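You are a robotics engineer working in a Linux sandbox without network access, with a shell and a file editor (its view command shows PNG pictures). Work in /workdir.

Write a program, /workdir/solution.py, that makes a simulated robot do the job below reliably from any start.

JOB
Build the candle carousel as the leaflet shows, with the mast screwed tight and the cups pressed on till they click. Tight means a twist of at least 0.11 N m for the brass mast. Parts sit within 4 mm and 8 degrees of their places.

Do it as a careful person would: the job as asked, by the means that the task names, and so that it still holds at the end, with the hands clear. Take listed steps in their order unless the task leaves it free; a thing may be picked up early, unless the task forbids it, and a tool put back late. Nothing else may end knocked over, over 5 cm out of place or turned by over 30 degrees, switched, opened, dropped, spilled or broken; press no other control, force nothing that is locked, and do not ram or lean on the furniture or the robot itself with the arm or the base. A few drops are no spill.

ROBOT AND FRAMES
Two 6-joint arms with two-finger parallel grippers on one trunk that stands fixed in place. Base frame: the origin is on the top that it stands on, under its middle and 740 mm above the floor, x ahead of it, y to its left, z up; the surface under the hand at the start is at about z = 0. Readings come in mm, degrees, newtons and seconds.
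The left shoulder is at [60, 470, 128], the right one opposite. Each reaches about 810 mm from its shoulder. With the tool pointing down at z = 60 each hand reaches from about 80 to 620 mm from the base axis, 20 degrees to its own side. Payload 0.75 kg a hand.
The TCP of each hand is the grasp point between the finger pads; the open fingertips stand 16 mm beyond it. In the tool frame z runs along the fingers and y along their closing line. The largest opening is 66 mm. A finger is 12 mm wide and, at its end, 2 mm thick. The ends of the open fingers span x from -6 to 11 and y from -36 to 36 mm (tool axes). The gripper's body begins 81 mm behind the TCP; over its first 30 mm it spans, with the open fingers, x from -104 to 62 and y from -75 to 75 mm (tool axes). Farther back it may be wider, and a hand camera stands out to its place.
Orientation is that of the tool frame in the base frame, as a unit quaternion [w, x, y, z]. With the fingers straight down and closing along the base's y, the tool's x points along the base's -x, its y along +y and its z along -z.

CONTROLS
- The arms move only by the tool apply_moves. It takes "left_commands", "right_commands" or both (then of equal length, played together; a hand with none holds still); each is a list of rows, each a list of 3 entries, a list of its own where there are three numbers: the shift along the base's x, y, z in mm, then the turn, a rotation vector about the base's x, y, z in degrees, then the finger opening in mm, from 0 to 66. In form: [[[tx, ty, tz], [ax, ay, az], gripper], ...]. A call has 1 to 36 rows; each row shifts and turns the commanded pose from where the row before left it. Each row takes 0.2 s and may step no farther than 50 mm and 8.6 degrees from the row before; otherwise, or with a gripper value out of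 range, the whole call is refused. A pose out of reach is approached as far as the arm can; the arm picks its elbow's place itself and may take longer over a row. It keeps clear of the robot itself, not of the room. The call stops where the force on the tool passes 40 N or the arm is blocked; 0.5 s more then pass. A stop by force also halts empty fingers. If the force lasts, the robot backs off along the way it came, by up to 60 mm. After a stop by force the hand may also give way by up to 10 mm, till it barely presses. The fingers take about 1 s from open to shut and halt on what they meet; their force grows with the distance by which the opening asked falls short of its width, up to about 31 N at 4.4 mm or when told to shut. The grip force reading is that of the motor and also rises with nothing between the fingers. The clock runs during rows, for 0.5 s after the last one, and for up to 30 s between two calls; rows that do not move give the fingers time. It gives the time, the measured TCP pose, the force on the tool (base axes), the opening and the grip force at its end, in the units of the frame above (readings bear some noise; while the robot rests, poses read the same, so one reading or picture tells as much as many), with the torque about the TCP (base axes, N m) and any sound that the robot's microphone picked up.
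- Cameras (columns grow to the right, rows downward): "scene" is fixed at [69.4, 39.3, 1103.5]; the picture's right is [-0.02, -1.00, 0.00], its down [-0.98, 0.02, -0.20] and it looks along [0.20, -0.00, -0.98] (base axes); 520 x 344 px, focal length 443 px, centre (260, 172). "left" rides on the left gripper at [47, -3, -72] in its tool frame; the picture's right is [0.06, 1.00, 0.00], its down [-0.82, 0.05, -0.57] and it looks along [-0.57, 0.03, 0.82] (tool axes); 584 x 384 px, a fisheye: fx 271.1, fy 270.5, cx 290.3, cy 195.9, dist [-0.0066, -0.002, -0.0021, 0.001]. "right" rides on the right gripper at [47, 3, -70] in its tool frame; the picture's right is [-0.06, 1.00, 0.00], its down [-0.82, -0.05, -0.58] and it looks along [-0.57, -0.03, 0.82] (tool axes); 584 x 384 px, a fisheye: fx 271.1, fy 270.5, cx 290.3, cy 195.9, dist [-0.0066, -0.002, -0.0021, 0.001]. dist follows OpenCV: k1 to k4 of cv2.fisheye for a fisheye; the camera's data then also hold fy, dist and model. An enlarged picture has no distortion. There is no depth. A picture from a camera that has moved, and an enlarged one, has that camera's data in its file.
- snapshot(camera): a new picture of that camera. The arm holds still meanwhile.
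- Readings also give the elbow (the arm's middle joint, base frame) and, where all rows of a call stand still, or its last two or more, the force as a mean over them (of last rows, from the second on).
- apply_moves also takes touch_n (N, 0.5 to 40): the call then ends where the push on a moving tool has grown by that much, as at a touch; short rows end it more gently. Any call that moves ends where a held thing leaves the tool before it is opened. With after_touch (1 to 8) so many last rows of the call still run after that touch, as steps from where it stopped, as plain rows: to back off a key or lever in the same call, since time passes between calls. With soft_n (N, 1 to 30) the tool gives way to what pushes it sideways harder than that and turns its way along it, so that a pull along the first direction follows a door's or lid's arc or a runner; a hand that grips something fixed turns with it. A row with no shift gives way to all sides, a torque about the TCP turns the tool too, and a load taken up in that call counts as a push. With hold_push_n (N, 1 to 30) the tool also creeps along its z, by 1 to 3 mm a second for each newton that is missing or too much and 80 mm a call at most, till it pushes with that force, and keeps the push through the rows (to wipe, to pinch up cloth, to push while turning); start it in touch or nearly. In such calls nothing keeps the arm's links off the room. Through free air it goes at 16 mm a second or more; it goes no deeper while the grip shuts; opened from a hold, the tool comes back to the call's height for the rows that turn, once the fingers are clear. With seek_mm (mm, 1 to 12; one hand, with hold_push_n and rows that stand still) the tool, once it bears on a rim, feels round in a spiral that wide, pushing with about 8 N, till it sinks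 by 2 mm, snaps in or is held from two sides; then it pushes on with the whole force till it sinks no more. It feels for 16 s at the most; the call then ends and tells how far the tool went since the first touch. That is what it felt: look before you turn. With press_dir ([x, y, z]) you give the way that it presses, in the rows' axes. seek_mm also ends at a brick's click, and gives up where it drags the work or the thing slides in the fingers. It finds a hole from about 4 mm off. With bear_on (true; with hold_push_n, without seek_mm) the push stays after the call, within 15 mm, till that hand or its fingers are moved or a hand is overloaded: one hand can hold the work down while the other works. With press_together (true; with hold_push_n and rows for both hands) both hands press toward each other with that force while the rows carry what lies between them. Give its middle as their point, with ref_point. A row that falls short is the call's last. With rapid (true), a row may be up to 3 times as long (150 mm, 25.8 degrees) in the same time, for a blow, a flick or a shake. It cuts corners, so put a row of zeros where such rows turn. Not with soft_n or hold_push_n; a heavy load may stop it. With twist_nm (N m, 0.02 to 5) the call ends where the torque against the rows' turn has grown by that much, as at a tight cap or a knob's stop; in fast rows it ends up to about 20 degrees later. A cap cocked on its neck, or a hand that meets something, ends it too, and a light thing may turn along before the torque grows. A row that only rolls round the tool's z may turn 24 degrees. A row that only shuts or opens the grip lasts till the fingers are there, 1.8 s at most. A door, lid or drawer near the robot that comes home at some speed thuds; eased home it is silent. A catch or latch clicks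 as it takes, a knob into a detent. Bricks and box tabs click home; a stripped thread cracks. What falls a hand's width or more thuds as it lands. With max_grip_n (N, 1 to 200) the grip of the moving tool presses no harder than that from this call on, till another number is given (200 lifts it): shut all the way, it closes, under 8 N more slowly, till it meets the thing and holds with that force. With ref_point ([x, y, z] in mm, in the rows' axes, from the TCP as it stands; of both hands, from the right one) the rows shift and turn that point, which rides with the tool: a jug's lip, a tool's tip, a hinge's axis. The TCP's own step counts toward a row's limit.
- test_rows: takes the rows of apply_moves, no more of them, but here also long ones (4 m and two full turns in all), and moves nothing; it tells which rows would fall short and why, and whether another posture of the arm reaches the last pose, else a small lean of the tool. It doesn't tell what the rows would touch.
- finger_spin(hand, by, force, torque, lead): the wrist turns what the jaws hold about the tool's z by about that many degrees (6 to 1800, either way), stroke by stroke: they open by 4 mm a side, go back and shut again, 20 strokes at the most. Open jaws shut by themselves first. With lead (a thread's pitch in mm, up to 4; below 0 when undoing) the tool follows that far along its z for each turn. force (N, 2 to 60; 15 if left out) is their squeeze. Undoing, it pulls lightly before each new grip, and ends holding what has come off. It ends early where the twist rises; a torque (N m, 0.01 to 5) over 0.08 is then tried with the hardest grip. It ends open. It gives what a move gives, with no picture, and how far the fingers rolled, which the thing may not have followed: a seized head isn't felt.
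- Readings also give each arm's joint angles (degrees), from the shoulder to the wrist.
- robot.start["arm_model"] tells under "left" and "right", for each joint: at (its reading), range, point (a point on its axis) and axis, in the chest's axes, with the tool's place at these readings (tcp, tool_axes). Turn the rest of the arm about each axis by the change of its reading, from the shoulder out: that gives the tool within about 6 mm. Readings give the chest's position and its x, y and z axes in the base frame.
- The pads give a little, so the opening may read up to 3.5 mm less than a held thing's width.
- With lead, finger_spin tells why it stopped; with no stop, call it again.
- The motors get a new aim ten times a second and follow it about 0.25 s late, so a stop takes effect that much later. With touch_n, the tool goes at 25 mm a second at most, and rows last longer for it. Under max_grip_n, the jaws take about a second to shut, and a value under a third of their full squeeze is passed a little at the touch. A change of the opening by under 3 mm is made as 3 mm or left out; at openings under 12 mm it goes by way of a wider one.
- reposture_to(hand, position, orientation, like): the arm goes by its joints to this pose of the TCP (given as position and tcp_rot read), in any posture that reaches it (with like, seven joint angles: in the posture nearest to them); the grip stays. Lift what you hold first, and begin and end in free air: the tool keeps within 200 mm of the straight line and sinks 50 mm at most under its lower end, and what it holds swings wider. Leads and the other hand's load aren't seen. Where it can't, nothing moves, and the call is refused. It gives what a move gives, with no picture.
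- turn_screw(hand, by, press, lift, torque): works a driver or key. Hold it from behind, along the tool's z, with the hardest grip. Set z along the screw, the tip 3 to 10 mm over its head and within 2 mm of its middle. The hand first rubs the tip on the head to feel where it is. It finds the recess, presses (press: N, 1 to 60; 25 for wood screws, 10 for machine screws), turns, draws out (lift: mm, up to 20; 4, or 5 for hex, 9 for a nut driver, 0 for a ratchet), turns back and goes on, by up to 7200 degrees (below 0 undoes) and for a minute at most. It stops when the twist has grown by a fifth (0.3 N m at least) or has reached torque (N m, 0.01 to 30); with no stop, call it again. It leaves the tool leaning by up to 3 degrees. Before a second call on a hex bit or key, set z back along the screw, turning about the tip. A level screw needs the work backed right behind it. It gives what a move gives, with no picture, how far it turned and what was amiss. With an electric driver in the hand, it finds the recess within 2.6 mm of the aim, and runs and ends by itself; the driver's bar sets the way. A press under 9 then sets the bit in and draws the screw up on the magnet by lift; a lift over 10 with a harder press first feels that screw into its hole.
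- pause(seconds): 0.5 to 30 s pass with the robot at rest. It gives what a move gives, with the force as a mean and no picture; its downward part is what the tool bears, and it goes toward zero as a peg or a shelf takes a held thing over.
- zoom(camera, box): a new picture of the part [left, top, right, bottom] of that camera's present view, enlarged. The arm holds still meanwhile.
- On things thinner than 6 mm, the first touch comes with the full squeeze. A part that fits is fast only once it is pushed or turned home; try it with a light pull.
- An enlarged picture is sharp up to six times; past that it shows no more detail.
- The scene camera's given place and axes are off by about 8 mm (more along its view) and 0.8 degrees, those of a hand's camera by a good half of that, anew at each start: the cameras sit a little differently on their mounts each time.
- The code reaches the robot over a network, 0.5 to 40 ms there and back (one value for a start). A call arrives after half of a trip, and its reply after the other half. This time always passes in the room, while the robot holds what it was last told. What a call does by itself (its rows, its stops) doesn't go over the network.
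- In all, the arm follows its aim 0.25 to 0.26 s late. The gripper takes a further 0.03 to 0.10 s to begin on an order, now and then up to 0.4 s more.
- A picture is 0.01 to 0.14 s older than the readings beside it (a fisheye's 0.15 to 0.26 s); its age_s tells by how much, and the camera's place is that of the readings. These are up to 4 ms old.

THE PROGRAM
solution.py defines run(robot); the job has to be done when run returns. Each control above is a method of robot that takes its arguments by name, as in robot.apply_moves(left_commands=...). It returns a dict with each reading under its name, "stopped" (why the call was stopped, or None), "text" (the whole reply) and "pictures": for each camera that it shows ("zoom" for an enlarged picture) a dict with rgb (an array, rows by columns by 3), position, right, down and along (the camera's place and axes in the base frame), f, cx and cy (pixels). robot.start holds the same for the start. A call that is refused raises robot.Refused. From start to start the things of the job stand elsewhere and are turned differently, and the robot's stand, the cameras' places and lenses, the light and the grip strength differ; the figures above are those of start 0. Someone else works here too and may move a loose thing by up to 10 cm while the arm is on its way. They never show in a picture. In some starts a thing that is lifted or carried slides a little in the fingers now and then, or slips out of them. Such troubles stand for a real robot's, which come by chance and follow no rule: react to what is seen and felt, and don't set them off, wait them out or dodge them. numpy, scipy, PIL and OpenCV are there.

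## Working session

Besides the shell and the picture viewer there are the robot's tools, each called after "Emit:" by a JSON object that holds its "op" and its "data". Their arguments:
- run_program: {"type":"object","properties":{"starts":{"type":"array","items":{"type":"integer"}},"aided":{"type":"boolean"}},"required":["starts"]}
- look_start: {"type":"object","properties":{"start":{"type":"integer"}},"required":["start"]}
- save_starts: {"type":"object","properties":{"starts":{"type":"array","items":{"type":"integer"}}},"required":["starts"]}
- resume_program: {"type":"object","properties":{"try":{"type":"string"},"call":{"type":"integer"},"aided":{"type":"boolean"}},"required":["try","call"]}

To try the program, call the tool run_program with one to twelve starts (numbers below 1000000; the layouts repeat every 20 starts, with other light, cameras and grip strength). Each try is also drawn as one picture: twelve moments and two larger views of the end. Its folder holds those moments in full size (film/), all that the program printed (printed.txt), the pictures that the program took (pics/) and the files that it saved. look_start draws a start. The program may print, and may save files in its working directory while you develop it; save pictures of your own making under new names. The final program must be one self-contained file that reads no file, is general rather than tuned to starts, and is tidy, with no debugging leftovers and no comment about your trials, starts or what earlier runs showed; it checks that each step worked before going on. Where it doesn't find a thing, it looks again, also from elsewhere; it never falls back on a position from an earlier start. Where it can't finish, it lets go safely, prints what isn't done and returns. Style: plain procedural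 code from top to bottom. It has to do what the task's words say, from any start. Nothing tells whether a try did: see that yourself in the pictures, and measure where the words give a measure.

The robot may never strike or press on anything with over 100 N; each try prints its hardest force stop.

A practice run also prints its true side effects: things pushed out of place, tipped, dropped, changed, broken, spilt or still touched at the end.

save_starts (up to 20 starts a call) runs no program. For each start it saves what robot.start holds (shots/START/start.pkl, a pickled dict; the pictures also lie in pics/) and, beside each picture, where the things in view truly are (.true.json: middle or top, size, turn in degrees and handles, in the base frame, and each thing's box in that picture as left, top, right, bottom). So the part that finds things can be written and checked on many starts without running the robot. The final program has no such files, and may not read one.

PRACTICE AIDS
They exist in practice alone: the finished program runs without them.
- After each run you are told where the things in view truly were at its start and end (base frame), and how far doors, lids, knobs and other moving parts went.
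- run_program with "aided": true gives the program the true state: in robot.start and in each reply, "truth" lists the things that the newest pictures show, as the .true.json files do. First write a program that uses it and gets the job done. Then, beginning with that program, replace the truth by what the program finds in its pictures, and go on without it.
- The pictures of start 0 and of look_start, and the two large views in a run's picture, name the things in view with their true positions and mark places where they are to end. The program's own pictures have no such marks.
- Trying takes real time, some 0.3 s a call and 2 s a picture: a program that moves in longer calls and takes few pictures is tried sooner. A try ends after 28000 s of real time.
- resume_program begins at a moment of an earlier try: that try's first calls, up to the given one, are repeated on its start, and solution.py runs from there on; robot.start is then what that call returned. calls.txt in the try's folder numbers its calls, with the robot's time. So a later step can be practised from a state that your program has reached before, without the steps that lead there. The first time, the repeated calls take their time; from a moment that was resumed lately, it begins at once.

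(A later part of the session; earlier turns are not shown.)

```bash
cd /workdir; cat src/30_see.py src/35_shapes.py
```

```text
# ---------------------------------------------------------------- cameras and outlines

def view_of(hand, picture):
    """A picture with what is needed to project into it."""
    fisheye = picture.get("model") == "fisheye"
    q = solve(hand, read_pose(hand))
    return {"hand": hand, "joints": q, "opening": opening(hand), "image": picture["rgb"].astype(np.float32),
            "pose": chain(hand, q + joint_error(q, ARM[hand]["errors"]))[0] @ ARM[hand]["mount"],
            "focal": np.array([picture["f"], picture.get("fy", picture["f"])]),
            "centre": np.array([picture["cx"], picture["cy"]]) - 0.5,
            "bend": np.r_[picture["dist"][::-1], 1.0] if fisheye else None}


def project(view, points):
    p = carry(inverse(view["pose"]), points)
    if view["bend"] is None:
        scale = 1 / np.maximum(p[..., 2], 1e-3)
    else:
        off = np.hypot(p[..., 0], p[..., 1]) + 1e-9
        angle = np.arctan2(off, p[..., 2])
        scale = angle * np.polyval(view["bend"], angle**2) / off
    return view["centre"] + view["focal"] * p[..., :2] * scale[..., None]


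def rays(view, pixels):
    xy = (np.asarray(pixels, float) - view["centre"]) / view["focal"]
    off = np.linalg.norm(xy, axis=-1, keepdims=True) + 1e-9
    angle = np.arctan(off)
    if view["bend"] is not None:
        for _ in range(5):
            angle = off / np.polyval(view["bend"], np.minimum(angle, 1.4) ** 2)
    return np.concatenate([np.sin(angle) * xy / off, np.cos(angle)], -1) @ view["pose"][:3, :3].T


def on_level(view, pixels, height):
    ray, eye = rays(view, pixels), view["pose"][:3, 3]
    return eye + ray * (height - eye[2]) / np.minimum(ray[..., 2:], -1e-3)


def in_picture(view, pixels, border=4):
    rows, columns = view["image"].shape[:2]
    inside = (pixels > border).all(-1) & (pixels < [columns - 1 - border, rows - 1 - border]).all(-1)
    if view["bend"] is not None:
        inside &= np.linalg.norm(pixels - view["centre"], axis=-1) < 280
    return inside


def snapshot(hand):
    return view_of(hand, call("snapshot", camera=hand)["pictures"][hand])


def close_up(hand, points, border=12):
    """An enlarged picture round these points."""
    wide = dict(ARM[hand]["lens"], pose=tool_pose(hand) @ ARM[hand]["mount"])
    pixels = np.clip(project(wide, points), [20, 0], [564, 384])
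    half = np.clip((pixels.max(0) - pixels.min(0)).max() / 2 + border, 40, 190)
    middle = np.clip((pixels.max(0) + pixels.min(0)) / 2, half, np.array([584, 384]) - half)
    box = np.r_[middle - half, middle + half].round().astype(int).tolist()
    return view_of(hand, call("zoom", camera=hand, box=box)["pictures"]["zoom"])


def turned(profile, step, at=(0, 0, 0)):
    """A solid of revolution; a profile row is radius, height and how well that crease shows."""
    return {"profile": np.array(profile, float), "step": step, "at": np.array(at, float)}


def faceted(faces, step, edges=None):
    """A solid of flat faces, each of which is seen whole from its middle."""
    faces = [np.array(face, float) for face in faces]
    sides = [(face[i - 1], face[i], face.mean(0)) for face in faces for i in range(len(face))]
    if edges is None:
        edges = {tuple(((a + b) / 2).round(2)): (a, b) for a, b, _ in sides}.values()
    points, tangents = [], []
    for a, b in edges:
        count = int(np.linalg.norm(b - a) / step + 0.5)
        points += [a + (b - a) * (i + 0.5) / count for i in range(count)]
        tangents += [unit(b - a)] * count
    return {"triangles": np.array(sides), "points": np.array(points), "tangents": np.array(tangents)}


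def hides(model, points, eye):
    """Which of the points the model hides from the eye, all in the model's frame."""
    hidden = np.zeros(len(points), bool)
    way = eye - points
    for solid in model:
        if "profile" in solid:
            (r0, z0), (r1, z1) = solid["profile"][:-1, :2].T, solid["profile"][1:, :2].T
            z1 = np.where(np.abs(z1 - z0) < 1e-3, z0 + 1e-3, z1)
            (px, py, pz), (dx, dy, dz) = (points - solid["at"]).T[:, :, None], way.T[:, :, None]
            slope = (r1 - r0) / (z1 - z0)
            m, n = r0 + slope * (pz - z0), slope * dz
            a, b, c = dx * dx + dy * dy - n * n, px * dx + py * dy - m * n, px * px + py * py - m * m
            root = np.sqrt(np.maximum(b * b - a * c, 0))
            for sign in (-1, 1):
                t = (sign * root - b) / (a + 1e-12)
                share = (pz + t * dz - z0) / (z1 - z0)
                hidden |= ((root > 0) & (t > 0) & (t < 1) & (share >= 0) & (share <= 1)).any(1)
        else:
            a, b, c = np.moveaxis(solid["triangles"] - eye, 1, 0)
            volume = np.sum(np.cross(a, b) * c, 1)
            shares = np.stack([-way @ np.cross(u, v).T for u, v in ((b, c), (c, a), (a, b))]) / (volume + 1e-12)
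            hidden |= ((shares >= 0).all(0) & (shares.sum(0) > 1.002)).any(1)
    return hidden


def turned_outline(solid, eye, coarse):
    """Silhouette and creases of a solid of revolution, as points, tangents and weights."""
    profile, step, eye = solid["profile"], solid["step"] * coarse, eye - solid["at"]
    along = unit(np.diff(profile[:, :2], axis=0))
    normal = along[:, ::-1] * [1, -1]
    out, bearing = np.hypot(eye[0], eye[1]), np.arctan2(eye[1], eye[0])
    rows = []
    for i, (nr, nz) in enumerate(normal):
        count = int(np.linalg.norm(profile[i + 1, :2] - profile[i, :2]) / step + 0.5)
        if nr > 0.05 and count:
            r, z = np.linspace(profile[i, :2], profile[i + 1, :2], 2 * count + 1)[1::2].T
            cosine = (nr * r + nz * (z - eye[2])) / (nr * out + 1e-9)
            for sign in (-1, 1):
                rows.append(np.broadcast_arrays(r, z, bearing + sign * np.arccos(np.clip(cosine, -1, 1)),
                                                nr, nz, 0.0, *along[i], np.abs(cosine) < 0.97))
        r, z, crease = profile[i]
        if i and r > 0.3:
            angle = np.linspace(0, 2 * np.pi, max(8, int(2 * np.pi * r / step)), endpoint=False)
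            one, two = [n[0] * (out * np.cos(angle - bearing) - r) + n[1] * (eye[2] - z) > 0 for n in normal[i - 1:i + 1]]
            rows.append(np.broadcast_arrays(r, z, angle, *unit(normal[i - 1] + normal[i]), 1.0, 0.0, 0.0,
                                            np.where(one != two, crease >= 0, max(crease, 0) * one)))
    rows = np.hstack([np.array(row, float) for row in rows])
    r, z, angle, nr, nz, round_, tr, tz, weight = rows[:, rows[-1] > 0, None]
    radial = np.hstack([np.cos(angle), np.sin(angle), 0 * angle])
    points = solid["at"] + (r + 0.02 * nr) * radial + (z + 0.02 * nz) * UP
    return points, round_ * np.cross(UP, radial) + tr * radial + tz * UP, weight[:, 0]


def outline(view, model, pose, screens=(), coarse=1.0):
    """The model's edges that the view shows: points and tangents in its own frame, and weights."""
    eye = carry(inverse(pose), view["pose"][:3, 3])
    parts = [turned_outline(solid, eye, coarse) if "profile" in solid else
             (solid["points"], solid["tangents"], np.ones(len(solid["points"]))) for solid in model]
    points, tangents, weights = (np.concatenate(column) for column in zip(*parts))
    keep = in_picture(view, project(view, carry(pose, points))) & ~hides(model, points, eye)
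    for screen, place in screens:
        keep[keep] = ~hides(screen, carry(inverse(place) @ pose, points[keep]), carry(inverse(place), view["pose"][:3, 3]))
    return points[keep], tangents[keep], weights[keep]


def pixel_normals(view, pose, points, tangents):
    pixels = project(view, carry(pose, points))
    along = unit(project(view, carry(pose, points + 0.1 * tangents)) - pixels)
    return pixels, along[:, ::-1] * [-1, 1]


def nearest_edges(view, pixels, normals, spread):
    """For each outline pixel, the offset along its normal to the likeliest edge, and that edge's strength."""
    offsets = np.arange(-3 * spread - 3, 3 * spread + 3.01, 0.5)
    colours = 0
    for aside in (-1.5, 0, 1.5):
        at = pixels[:, None] + offsets[:, None] * normals[:, None] + aside * normals[:, None, ::-1] * [1, -1]
        colours = colours + cv2.remap(view["image"], at.astype(np.float32), None, cv2.INTER_LINEAR,
                                      borderMode=cv2.BORDER_REPLICATE) / 3
    slope = 2 * np.linalg.norm(gaussian_filter1d(colours, 2, axis=1, order=1), axis=2)
    strength = slope / (gaussian_filter1d(colours.mean(2), 4, axis=1) + 40)
    peak = strength == maximum_filter1d(strength, 3, axis=1)
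    peak[:, :3] = peak[:, -3:] = False
    merit = peak * np.minimum(strength, 0.12) * np.exp(-0.5 * (offsets / spread) ** 2)
    row, best = np.arange(len(pixels)), np.clip(merit.argmax(1), 1, len(offsets) - 2)
    a, b, c = strength[row, best - 1], strength[row, best], strength[row, best + 1]
    return offsets[best] + np.clip(0.25 * (a - c) / np.minimum(a - 2 * b + c, -1e-9), -0.5, 0.5), b * peak[row, best]


def refine(views, model, pose, prior, screens=(), spreads=(6, 4, 3, 2, 1.5, 1.5)):
    """Draws the model's outline onto the edges in the views.

    prior is a frame, the pose expected there, and how far the thing may be from that along and about
    the frame's axes. Returns the pose and the share of the outline that lies on an edge.
    """
    pivot, expected, leeway = prior
    support = 0.0
    for spread in spreads:
        lines, offsets, weights = [], [], []
        for view in views:
            points, tangents, weight = outline(view, model, pose, screens)
            if len(points) < 8:
                continue
            pixels, normals = pixel_normals(view, pose, points, tangents)
            offset, strength = nearest_edges(view, pixels, normals, spread)
            nudged = [project(view, carry(pivot @ twist(0.01 * six) @ inverse(pivot) @ pose, points)) for six in np.eye(6)]
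            lines.append(np.stack([np.sum((p - pixels) * normals, 1) for p in nudged], 1) / 0.01)
            offsets.append(offset)
            weights.append(np.c_[weight, np.minimum(strength / 0.04, 1)])
        if not lines:
            return pose, 0.0
        slopes, offset, (weight, clear) = np.vstack(lines), np.concatenate(offsets), np.vstack(weights).T
        astray = twist_of(inverse(pivot) @ pose @ inverse(expected) @ pivot)
        stiffness = np.diag((1.0 + spread) ** 2 / np.square(leeway))
        step = np.zeros(6)
        for scale in (1.0, 0.6, 0.4, 0.4):
            trust = weight * clear / (1 + ((offset - slopes @ step) / (scale * spread)) ** 2) ** 2
            step = np.linalg.solve(slopes.T @ (trust[:, None] * slopes) + stiffness,
                                   slopes.T @ (trust * offset) - stiffness @ astray)
        pose = pivot @ twist(step) @ inverse(pivot) @ pose
        support = np.sum(weight * clear * np.exp(-0.5 * ((offset - slopes @ step) / 0.9) ** 2)) / max(weight.sum(), 30)
    return pose, support


def shifted_guesses(view, model, guesses, reach, screens=(), keep=4):
    """Slides each guess across the picture by up to reach mm and returns the best matches."""
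    eye = view["pose"][:3, 3]
    middle = np.mean([carry(guesses[0], s["at"] + UP * s["profile"][:, 1].mean() if "profile" in s else s["points"].mean(0))
                      for s in model], axis=0)
    far, spot = np.linalg.norm(middle - eye), project(view, middle)
    pixel = far * np.linalg.norm(rays(view, spot + [1, 0]) - rays(view, spot))
    shrink = int(np.clip(round(reach / pixel / 16), 1, 4))
    cells = int(reach / pixel / shrink) + 1
    small = cv2.resize(view["image"], None, fx=1 / shrink, fy=1 / shrink, interpolation=cv2.INTER_AREA)
    small = cv2.GaussianBlur(small, (0, 0), 0.8)
    gx, gy = (cv2.Sobel(small, cv2.CV_32F, *order) / 8 / (small.mean(2, keepdims=True) + 40) for order in ((1, 0), (0, 1)))
    size = np.sqrt(np.sum(gx * gx + gy * gy, 2)) + 1e-6
    answers = []
    for angle in np.arange(12) * np.pi / 12:
        match = np.linalg.norm(gx * np.cos(angle) + gy * np.sin(angle), axis=2) / size
        answer = cv2.GaussianBlur((size / (size + 0.05) * match**8).astype(np.float32), (0, 0), 0.8)
        answers.append(np.pad(answer - 0.7 * cv2.blur(answer, (15, 15)), cells + 1))
    found = []
    for guess in guesses:
        points, tangents, weights = outline(view, model, guess, screens, 1.5)
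        if len(points) < 8:
            continue
        pixels, normals = pixel_normals(view, guess, points, tangents)
        kinds = np.round(np.arctan2(normals[:, 1], normals[:, 0]) / np.pi * 12).astype(int) % 12
        score = np.zeros((2 * cells + 1, 2 * cells + 1), np.float32)
        for (x, y), kind, weight in zip(np.round((pixels + 0.5) / shrink + 0.5).astype(int), kinds, weights / (weights.sum() + 10)):
            score += np.float32(weight) * answers[kind][y:y + 2 * cells + 1, x:x + 2 * cells + 1]
        for _ in range(2):
            y, x = np.unravel_index(score.argmax(), score.shape)
            shift = far * (rays(view, spot + shrink * (np.array([x, y]) - cells)) - rays(view, spot))
            found.append((-score[y, x], len(found), moved(guess, shift)))
            score[max(y - 3, 0):y + 4, max(x - 3, 0):x + 4] = -1
    return [pose for _, _, pose in sorted(found)[:keep]]


def locate(views, model, guesses, reach, prior, screens=(), good=0.78, rounds=4):
    """The best pose near the guesses, and its support."""
    pivot, _, leeway = prior
    chance = np.random.default_rng(0)
    starts, best = guesses[:1] + shifted_guesses(views[0], model, guesses, reach, screens, 3), (guesses[0], 0.0)
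    for _ in range(rounds):
        fits = [refine(views, model, pose, prior, screens, (12, 7, 4, 2.5)) for pose in starts]
        fit = refine(views, model, max(fits, key=lambda fit: fit[1])[0], prior, screens, (4, 2.5, 1.5, 1.5))
        best = max(best, fit, key=lambda fit: fit[1])
        if best[1] > good:
            break
        shaken = [pivot @ twist(chance.normal(size=6) * np.minimum(leeway, 4) * 0.7) @ inverse(pivot) @ pose
                  for pose in [best[0], guesses[0]] * 4]
        starts = shaken[:3] + shifted_guesses(views[0], model, shaken, reach, screens, 3)
    return best


# ---------------------------------------------------------------- shapes, each with its origin under its foot

BASE_TOP, STUD_TOP, PEG_TOP, PEG_CIRCLE = 13.0, 24.0, 20.8, 47.1
PEGS = [PEG_CIRCLE * heading(120 * k) for k in range(3)]
DISC = turned([(0, 3, 0), (75, 3, -1), (75, 10.5, 0), (72, 13, 0), (0, 13, 0)], 3.0)
STUD = turned([(0, 13, 0), (3, 13, -1), (3, 22.8, 0), (1.9, 24, 0.5), (0, 24, 0)], 0.8)
PEG_SOLIDS = [turned([(0, 13, 0), (3.92, 13, -1), (3.92, 19.3, 0.5), (2.8, 20.8, 0.5), (0, 20.8, 0)], 0.8, at) for at in PEGS]
BASE = [DISC, STUD] + PEG_SOLIDS


def prism(one, two, step):
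    return faceted([one, two] + [[one[i - 1], one[i], two[i], two[i - 1]] for i in range(len(one))], step)


def box(half_x, half_y, height):
    foot = np.array([(-half_x, -half_y, 0), (half_x, -half_y, 0), (half_x, half_y, 0), (-half_x, half_y, 0)])
    return prism(foot, foot + height * UP, 2.5)


BLADE = np.array([(9, -3.5, 0), (56, -15.5, 0), (62, -11, 0), (62, 11, 0), (56, 15.5, 0), (9, 3.5, 0)]) @ about(0, 25).T + 11.3 * UP
BLADES = [BLADE @ about(2, 45 * k).T for k in range(8)]
STAR = np.array([about(0, 36 * k) @ UP * (10.6 if k % 2 else 23.7) + 36 * UP for k in range(10)])
SHAPES = {
    "base": BASE,
    "mast": [turned([(0, 0, 0), (12, 0, 0), (12, 11.5, 0.3), (5.95, 17.5, 0.2), (5.95, 85, -1), (9.45, 89, 0.3), (9.45, 118, 0.5),
                     (4, 123, 0.3), (2.47, 123, 0), (2.47, 148, 0.3), (0, 150, 0)], 1.0)],
    "cup": [turned([(0, 0, 0), (15.9, 0, 0), (15.9, 8.9, -1), (19, 8.9, 0), (19, 10.9, 0.5), (9.48, 11, 0.3), (9.48, 28.5, 0.5),
                    (8.96, 29, 0), (8.17, 29, 0.5), (6.97, 27.7, 1), (6.97, 12, 0), (0, 12, 0)], 0.8)],
    "candle": [turned([(0, 0, 0), (6.42, 0, 0), (6.42, 70.9, 0.5), (2.45, 75, 0.2), (0.58, 75, 0), (0.58, 81.8, 0), (0, 81.8, 0)], 0.8)],
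    "fan": [turned([(0, 0, 0), (9, 0, 0), (9, 26, 0.7), (9, 39.55, 0.5), (8.55, 40, 0), (4.7, 40, 1), (3.47, 38.75, 1),
                    (3.47, 26, 0), (0, 26, 0)], 0.7),
            faceted(BLADES, 3.0, [(blade[i], blade[i + 1]) for blade in BLADES for i in (0, 2, 4)])],
    "star": [prism(STAR + [4.85, 0, 0], STAR - [4.85, 0, 0], 1.5), turned([(0, 0, 0), (3, 0, 0), (3, 25, -1), (0, 25, 0)], 0.7)],
    "block": [box(20, 20, 18)],
    "rack": [box(20, 75, 26)]}

FINGER_TIP = np.array([(7.7, 0, 16), (-2.3, 0, 16), (-2.3, 1.55, 16), (7.7, 1.55, 16)])
FINGER_ROOT = np.array([(24, 5.6, -45), (-23.3, 5.6, -45), (-23.3, 26.5, -45), (20.5, 26.7, -45)])


def fingers(width, swell=0.0):
    """Both fingers in the tool frame, with the edges that the hand's camera sees against the room."""
    model = []
    for side in (-1, 1):
        growth = swell * np.array([(1, -1, 1), (-1, -1, 1), (-1, 1, 1), (1, 1, 1)])
        tip, root = [(ring + growth + [0, width / 2, 0]) * [1, side, 1] for ring in (FINGER_TIP, FINGER_ROOT)]
        faces = [tip, root] + [[tip[i - 1], tip[i], root[i], root[i - 1]] for i in range(4)]
        edges = [(tip[0], tip[1]), (tip[1], (tip[1] + root[1]) / 2), (tip[3], (2 * tip[3] + root[3]) / 3)]
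        model.append(faceted(faces, 0.8, edges))
    return model


def own_fingers(view):
    return fingers(view["opening"], 0.6), view["pose"] @ inverse(ARM[view["hand"]]["mount"])
```

```bash
cd /workdir; cat src/38_plan.py src/40_calib.py src/50_handle.py
```

```text
# ---------------------------------------------------------------- keeping clear of things

FINGER_BOXES = np.array([[(-6, 0, 4), (11, 6.5, 16)], [(-12, 1, -12), (15.5, 13, 4)], [(-18, 2, -28), (20, 20, -12)],
                         [(-26, 4, -81), (24, 27, -28)]], float)
HAND_BOXES = np.array([[(-25, 0, -105), (25, 75, -81)], [(38, 0, -92), (64, 17, -62)], [(-35, 0, -235), (35, 38, -105)],
                       [(-120, 0, -140), (-30, 25, -88)]], float)
POLE = np.array([(0, 0, z, 55 if z < 50 else 30) for z in range(0, 700, 35)], float)


def column(radius, low, high, at=(0, 0)):
    return [(*at, z, radius) for z in np.linspace(low, high, int((high - low) / radius) + 2)]


def ring(count, reach, height, radius):
    return [(*(reach * heading(360 * k / count))[:2], height, radius) for k in range(count)]


BALLS = {"base": ring(16, 58, 4, 18) + ring(6, 28, 4, 18) + [(0, 0, 10, 15)],
         "mast": [(0, 0, 6, 14)] + column(7, 15, 86) + column(10.5, 92, 116) + column(3.5, 126, 148),
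         "cup": ring(8, 11, 6, 9) + [(0, 0, 22, 12)],
         "candle": column(7.3, 5, 70) + [(0, 0, 79, 3)],
         "fan": ring(20, 50, 10, 12) + ring(10, 28, 10, 11) + column(10, 6, 34),
         "star": [(0, 0, 38, 14), (0, 0, 54, 7), (0, 18, 43, 7), (0, -18, 43, 7), (0, 11, 22, 7), (0, -11, 22, 7), (0, 0, 4, 4)],
         "block": [(x, y, 7, 13) for x in (-11, 0, 11) for y in (-11, 0, 11)],
         "rack": [(x, y, 15, 13) for x in (-11, 11) for y in range(-66, 67, 12)]}


def balls_of(kind, pose):
    balls = np.array(BALLS[kind], float)
    return np.c_[carry(pose, balls[:, :3]), balls[:, 3]]


def hand_boxes(width):
    return np.concatenate([FINGER_BOXES + [0, width / 2, 0], HAND_BOXES])


def obstacles(hand, without=()):
    """Balls that cover the known things, the camera's pole and the other arm."""
    other = HANDS[hand == "left"]
    pose, elbow, wrist = chain(other, true_joints(other))
    arm = [(*carry(pose, at), radius) for at, radius in (((0, 0, -10), 50), ((0, 0, -80), 80), ((-75, 0, -115), 55), ((0, 0, -150), 55))]
    arm += [(*at, 45) for at in np.linspace(wrist, elbow, 7)]
    balls = [balls_of(thing["kind"], thing["pose"]) for name, thing in THINGS.items()
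             if name not in without and name != ARM[hand]["load"]]
    return np.vstack([POLE, arm] + balls)


def within_reach(hand, q):
    wrist = chain(hand, q)[2] - SHOULDER[hand]
    return (q > JOINT_LOW).all() and (q < JOINT_HIGH).all() and np.hypot(wrist[0], wrist[1]) > 175


def room(hand, q, balls, width, floor=0.0, load=None):
    """The least gap that the arm and its load leave to the balls, the floor and the leaflet behind the base."""
    pose, elbow, wrist = chain(hand, q)
    boxes = hand_boxes(width)
    local = carry(inverse(pose), balls[:, :3])
    local[:, 1] = np.abs(local[:, 1])
    outside = np.maximum(np.maximum(boxes[:, 0] - local[:, None], local[:, None] - boxes[:, 1]), 0)
    gaps = [np.linalg.norm(outside, axis=2).min(1) - balls[:, 3]]
    share = np.clip((balls[:, :3] - wrist) @ (elbow - wrist) / FOREARM**2, 0, 1)
    gaps.append(np.linalg.norm(balls[:, :3] - wrist - np.outer(share, elbow - wrist), axis=1) - balls[:, 3] - 38)
    corners = np.vstack([np.c_[boxes[:, i, 0], side * boxes[:, 1, 1], boxes[:, k, 2]] for i in (0, 1) for k in (0, 1) for side in (-1, 1)])
    body = np.c_[carry(pose, corners), np.zeros(len(corners))]
    if load is not None:
        held = balls_of(load[0], pose @ load[1])
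        gaps.append((np.linalg.norm(held[:, None, :3] - balls[:, :3], axis=2) - held[:, 3:] - balls[:, 3]).ravel())
        body = np.vstack([body, held])
    gaps.append(body[:, 2] - body[:, 3] - floor)
    if "base" in THINGS:
        x, _, z = THINGS["base"]["pose"][:3, 3]
        gaps.append(0.8 * (x + 140 - body[:, 0]) + 0.6 * (body[:, 2] - z) - body[:, 3])
    return np.concatenate(gaps).min()


def load_of(hand):
    name = ARM[hand]["load"]
    return name and (THINGS[name]["kind"], THINGS[name]["in hand"])


def route(hand, goal, margin=22.0, floor=35.0, tries=500):
    """Joint angles along a free way to the goal: straight, or else by way of one or two poses between."""
    balls, width, load, start = obstacles(hand), opening(hand), load_of(hand), tool_pose(hand)
    ends = [(pose[:3, 3], room(hand, solve(hand, pose), balls, width, floor, load)) for pose in (start, goal)]

    def free(a, b):
        path = line(hand, a, b, 20.0)
        steps = np.abs(np.diff([solve(hand, a)] + path, axis=0)).max(1)
        for i in sorted(range(len(path)), key=lambda i: i * 0.618 % 1):
            at = chain(hand, path[i])[0][:3, 3]
            need = min([margin] + [gap - 1 + 0.2 * np.linalg.norm(at - end) for end, gap in ends])
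            if steps[i] > 25 or not within_reach(hand, path[i]) or room(hand, path[i], balls, width, floor, load) < need:
                return None
        return path

    chance = np.random.default_rng(0)
    change = turn_of(goal[:3, :3] @ start[:3, :3].T)
    trees = [[(start, [])], [(goal, [])]]
    path = free(start, goal)
    for attempt in range(0 if path else tries):
        share, scatter = chance.uniform(-0.1, 1.1), min(20 + 2 * attempt, 160)
        at = start[:3, 3] + share * (goal[:3, 3] - start[:3, 3]) + scatter * chance.normal(size=3) * [0.7, 0.7, 0]
        at[2] += abs(chance.normal()) * (scatter + 40)
        wobble = scatter * chance.normal(size=3) * ([0, 0, 0.3] if load else [0.08, 0.08, 0.3])
        between = frame(at, turn(wobble) @ turn(change * np.clip(share, 0, 1)) @ start[:3, :3])
        if not within_reach(hand, solve(hand, between)):
            continue
        links = []
        for tree in trees:
            nearest = min(tree, key=lambda node: np.linalg.norm(node[0][:3, 3] - at))
            for pose, way in [tree[0]] + [nearest] * (nearest is not tree[0]):
                leg = free(between, pose)
                if leg:
                    links.append(leg + way)
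                    tree.append((between, [solve(hand, between)] + links[-1]))
                    break
        if len(links) == 2:
            return links[0][::-1] + [solve(hand, between)] + links[1]
    return path


def travel(hand, goal, speed=1.0):
    """Takes the hand to the goal by a free way and tells whether it got there."""
    if not ARM[hand].get("anchored"):
        anchor(hand)
    path = route(hand, goal)
    return bool(path) and not follow(hand, path, speed)["stopped"]


# ---------------------------------------------------------------- calibrating both arms on the base

def start_arm(hand):
    picture = RUN["robot"].start["pictures"][hand]
    axes = Rotation.from_matrix(np.stack([picture["right"], picture["down"], picture["along"]], 1)).as_matrix()
    mount = inverse(read_pose(hand)) @ frame(picture["position"], axes)
    ARM[hand] = {"errors": np.zeros(8), "mount": mount, "given mount": mount, "finger mount": None,
                 "command": solve(hand, read_pose(hand)), "slack": np.zeros(6), "anchored": False,
                 "grip": 66.0, "load": None, "sights": []}
    ARM[hand]["lens"] = view_of(hand, picture)


def find_mount(hand):
    """Places the camera on the hand by where it sees the fingers, at two openings."""
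    views = []
    for width in (46, 18):
        wait(hand, 4, width)
        views.append(close_up(hand, carry(tool_pose(hand), [(10, -30, 16), (-12, 30, -10)]), 25))
    mount, poses = ARM[hand]["given mount"], []
    prior = (np.eye(4), np.eye(4), [5, 5, 5, 0.3, 0.3, 0.3])
    for view in views:
        view["pose"] = mount
        guesses = [frame(unit(mount[:3, 3]) * depth) for depth in (0, -5, 5, -10, 10)]
        pose, support = locate([view], fingers(view["opening"]), guesses, 13, prior)
        poses += [twist_of(pose)] * int(support > 0.5)
    wait(hand, 3, 66)
    if poses:
        ARM[hand]["mount"] = ARM[hand]["finger mount"] = inverse(twist(np.mean(poses, axis=0))) @ mount
    return bool(poses)


def adjust():
    """Fits joint errors, camera mounts and the base's pose to all sights of the base."""
    base = THINGS["base"]["pose"]
    level = frame(base[:3, 3], about(2, azimuth_of(base[:3, 0])))

    def unpack(x):
        arms = {hand: (part[:8], twist(part[8:]) @ ARM[hand]["given mount"]) for hand, part in zip(HANDS, (x[4:18], x[18:]))}
        return level @ twist([*x[:3], 0, 0, x[3]]), arms

    def misfit(x):
        pose, arms = unpack(x)
        terms = [x[:4] / 50, x[4:] / np.tile([2, 1, 1, 3, 3, 3, 0.5, 0.5, 4, 4, 4, 0.4, 0.4, 0.4], 2)]
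        for hand, (errors, mount) in arms.items():
            if ARM[hand]["finger mount"] is not None:
                terms.append(twist_of(ARM[hand]["finger mount"] @ inverse(mount)) / [0.15, 0.1, 0.3, 1, 1, 1])
            for q, seen in ARM[hand]["sights"]:
                camera = chain(hand, q + joint_error(q, errors))[0] @ mount
                terms.append(twist_of(inverse(pose) @ camera @ seen) / [0.4, 0.4, 0.5, 0.2, 0.2, 0.15])
        return np.concatenate(terms)

    x = np.concatenate([np.zeros(4)] + [np.r_[ARM[hand]["errors"], twist_of(ARM[hand]["mount"] @ inverse(ARM[hand]["given mount"]))]
                                        for hand in HANDS])
    x = least_squares(misfit, x, max_nfev=6).x
    fit = least_squares(misfit, x, loss="soft_l1", f_scale=1.5, max_nfev=15)
    THINGS["base"]["pose"], arms = unpack(fit.x)
    for hand, (errors, mount) in arms.items():
        ARM[hand].update(errors=errors, mount=mount)
    return np.sqrt(np.mean(fit.fun**2))


# ---------------------------------------------------------------- looking at one thing

def pose_of(name):
    for hand in HANDS:
        if ARM[hand]["load"] == name:
            return tool_pose(hand) @ THINGS[name]["in hand"]
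    return THINGS[name]["pose"]


def screens_for(view, name):
    return [own_fingers(view)] + [(SHAPES[thing["kind"]], pose_of(other)) for other, thing in THINGS.items()
                                  if other not in (name, "base")]


def extent(name):
    balls = balls_of(THINGS[name]["kind"], pose_of(name))
    return np.vstack([balls[:, :3] + balls[:, 3:] * way for way in np.vstack([np.eye(3), -np.eye(3)])])


def sight(view, name, reach, leeway):
    """Where the view shows a thing that is near its known place, and how well."""
    pose = pose_of(name)
    return locate([view], SHAPES[THINGS[name]["kind"]], [pose], reach, (pose, pose, leeway), screens_for(view, name))


def sight_load(view, name):
    """Measures how the thing sits in the hand."""
    pose, tool, thing = pose_of(name), tool_pose(view["hand"]), THINGS[name]
    pivot = tool @ frame(GRIPS[thing["kind"]]["pinch"])
    pose, support = locate([view], SHAPES[thing["kind"]], [pose], 6, (pivot, pose, [3, 1, 3, 1, 5, 3]), screens_for(view, name))
    if support > 0.4:
        thing["in hand"] = inverse(tool) @ pose
    return support


# ---------------------------------------------------------------- gripping

GRIPS = {"mast": {"height": 96, "pinch": (0, 0, 12), "open": 44},
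         "cup": {"height": 17.5, "pinch": (2.5, 0, 13), "open": 42},
         "candle": {"height": 56, "pinch": (2, 0, 9), "open": 34},
         "fan": {"height": 27, "pinch": (2, 0, 12), "open": 42},
         "star": {"height": 35, "pinch": (2, 0, 10), "open": 34}}


def grip_pose(kind, pose, azimuth, lean):
    axes = swing(UP, pose[:3, 2]) @ tool_axes(azimuth, lean)
    return frame(carry(pose, GRIPS[kind]["height"] * UP) - axes @ GRIPS[kind]["pinch"], axes)


def backed(pose, distance):
    return moved(pose, -distance * pose[:3, 2])


def upright_over(hand, seat, azimuth):
    """The tool pose that holds the load upright at the seat, with the hand turned to the azimuth."""
    held = inverse(THINGS[ARM[hand]["load"]]["in hand"])
    spin = azimuth - (azimuth_of(held[:3, 1]) - 90)
    return frame(seat, about(2, spin)) @ held
```

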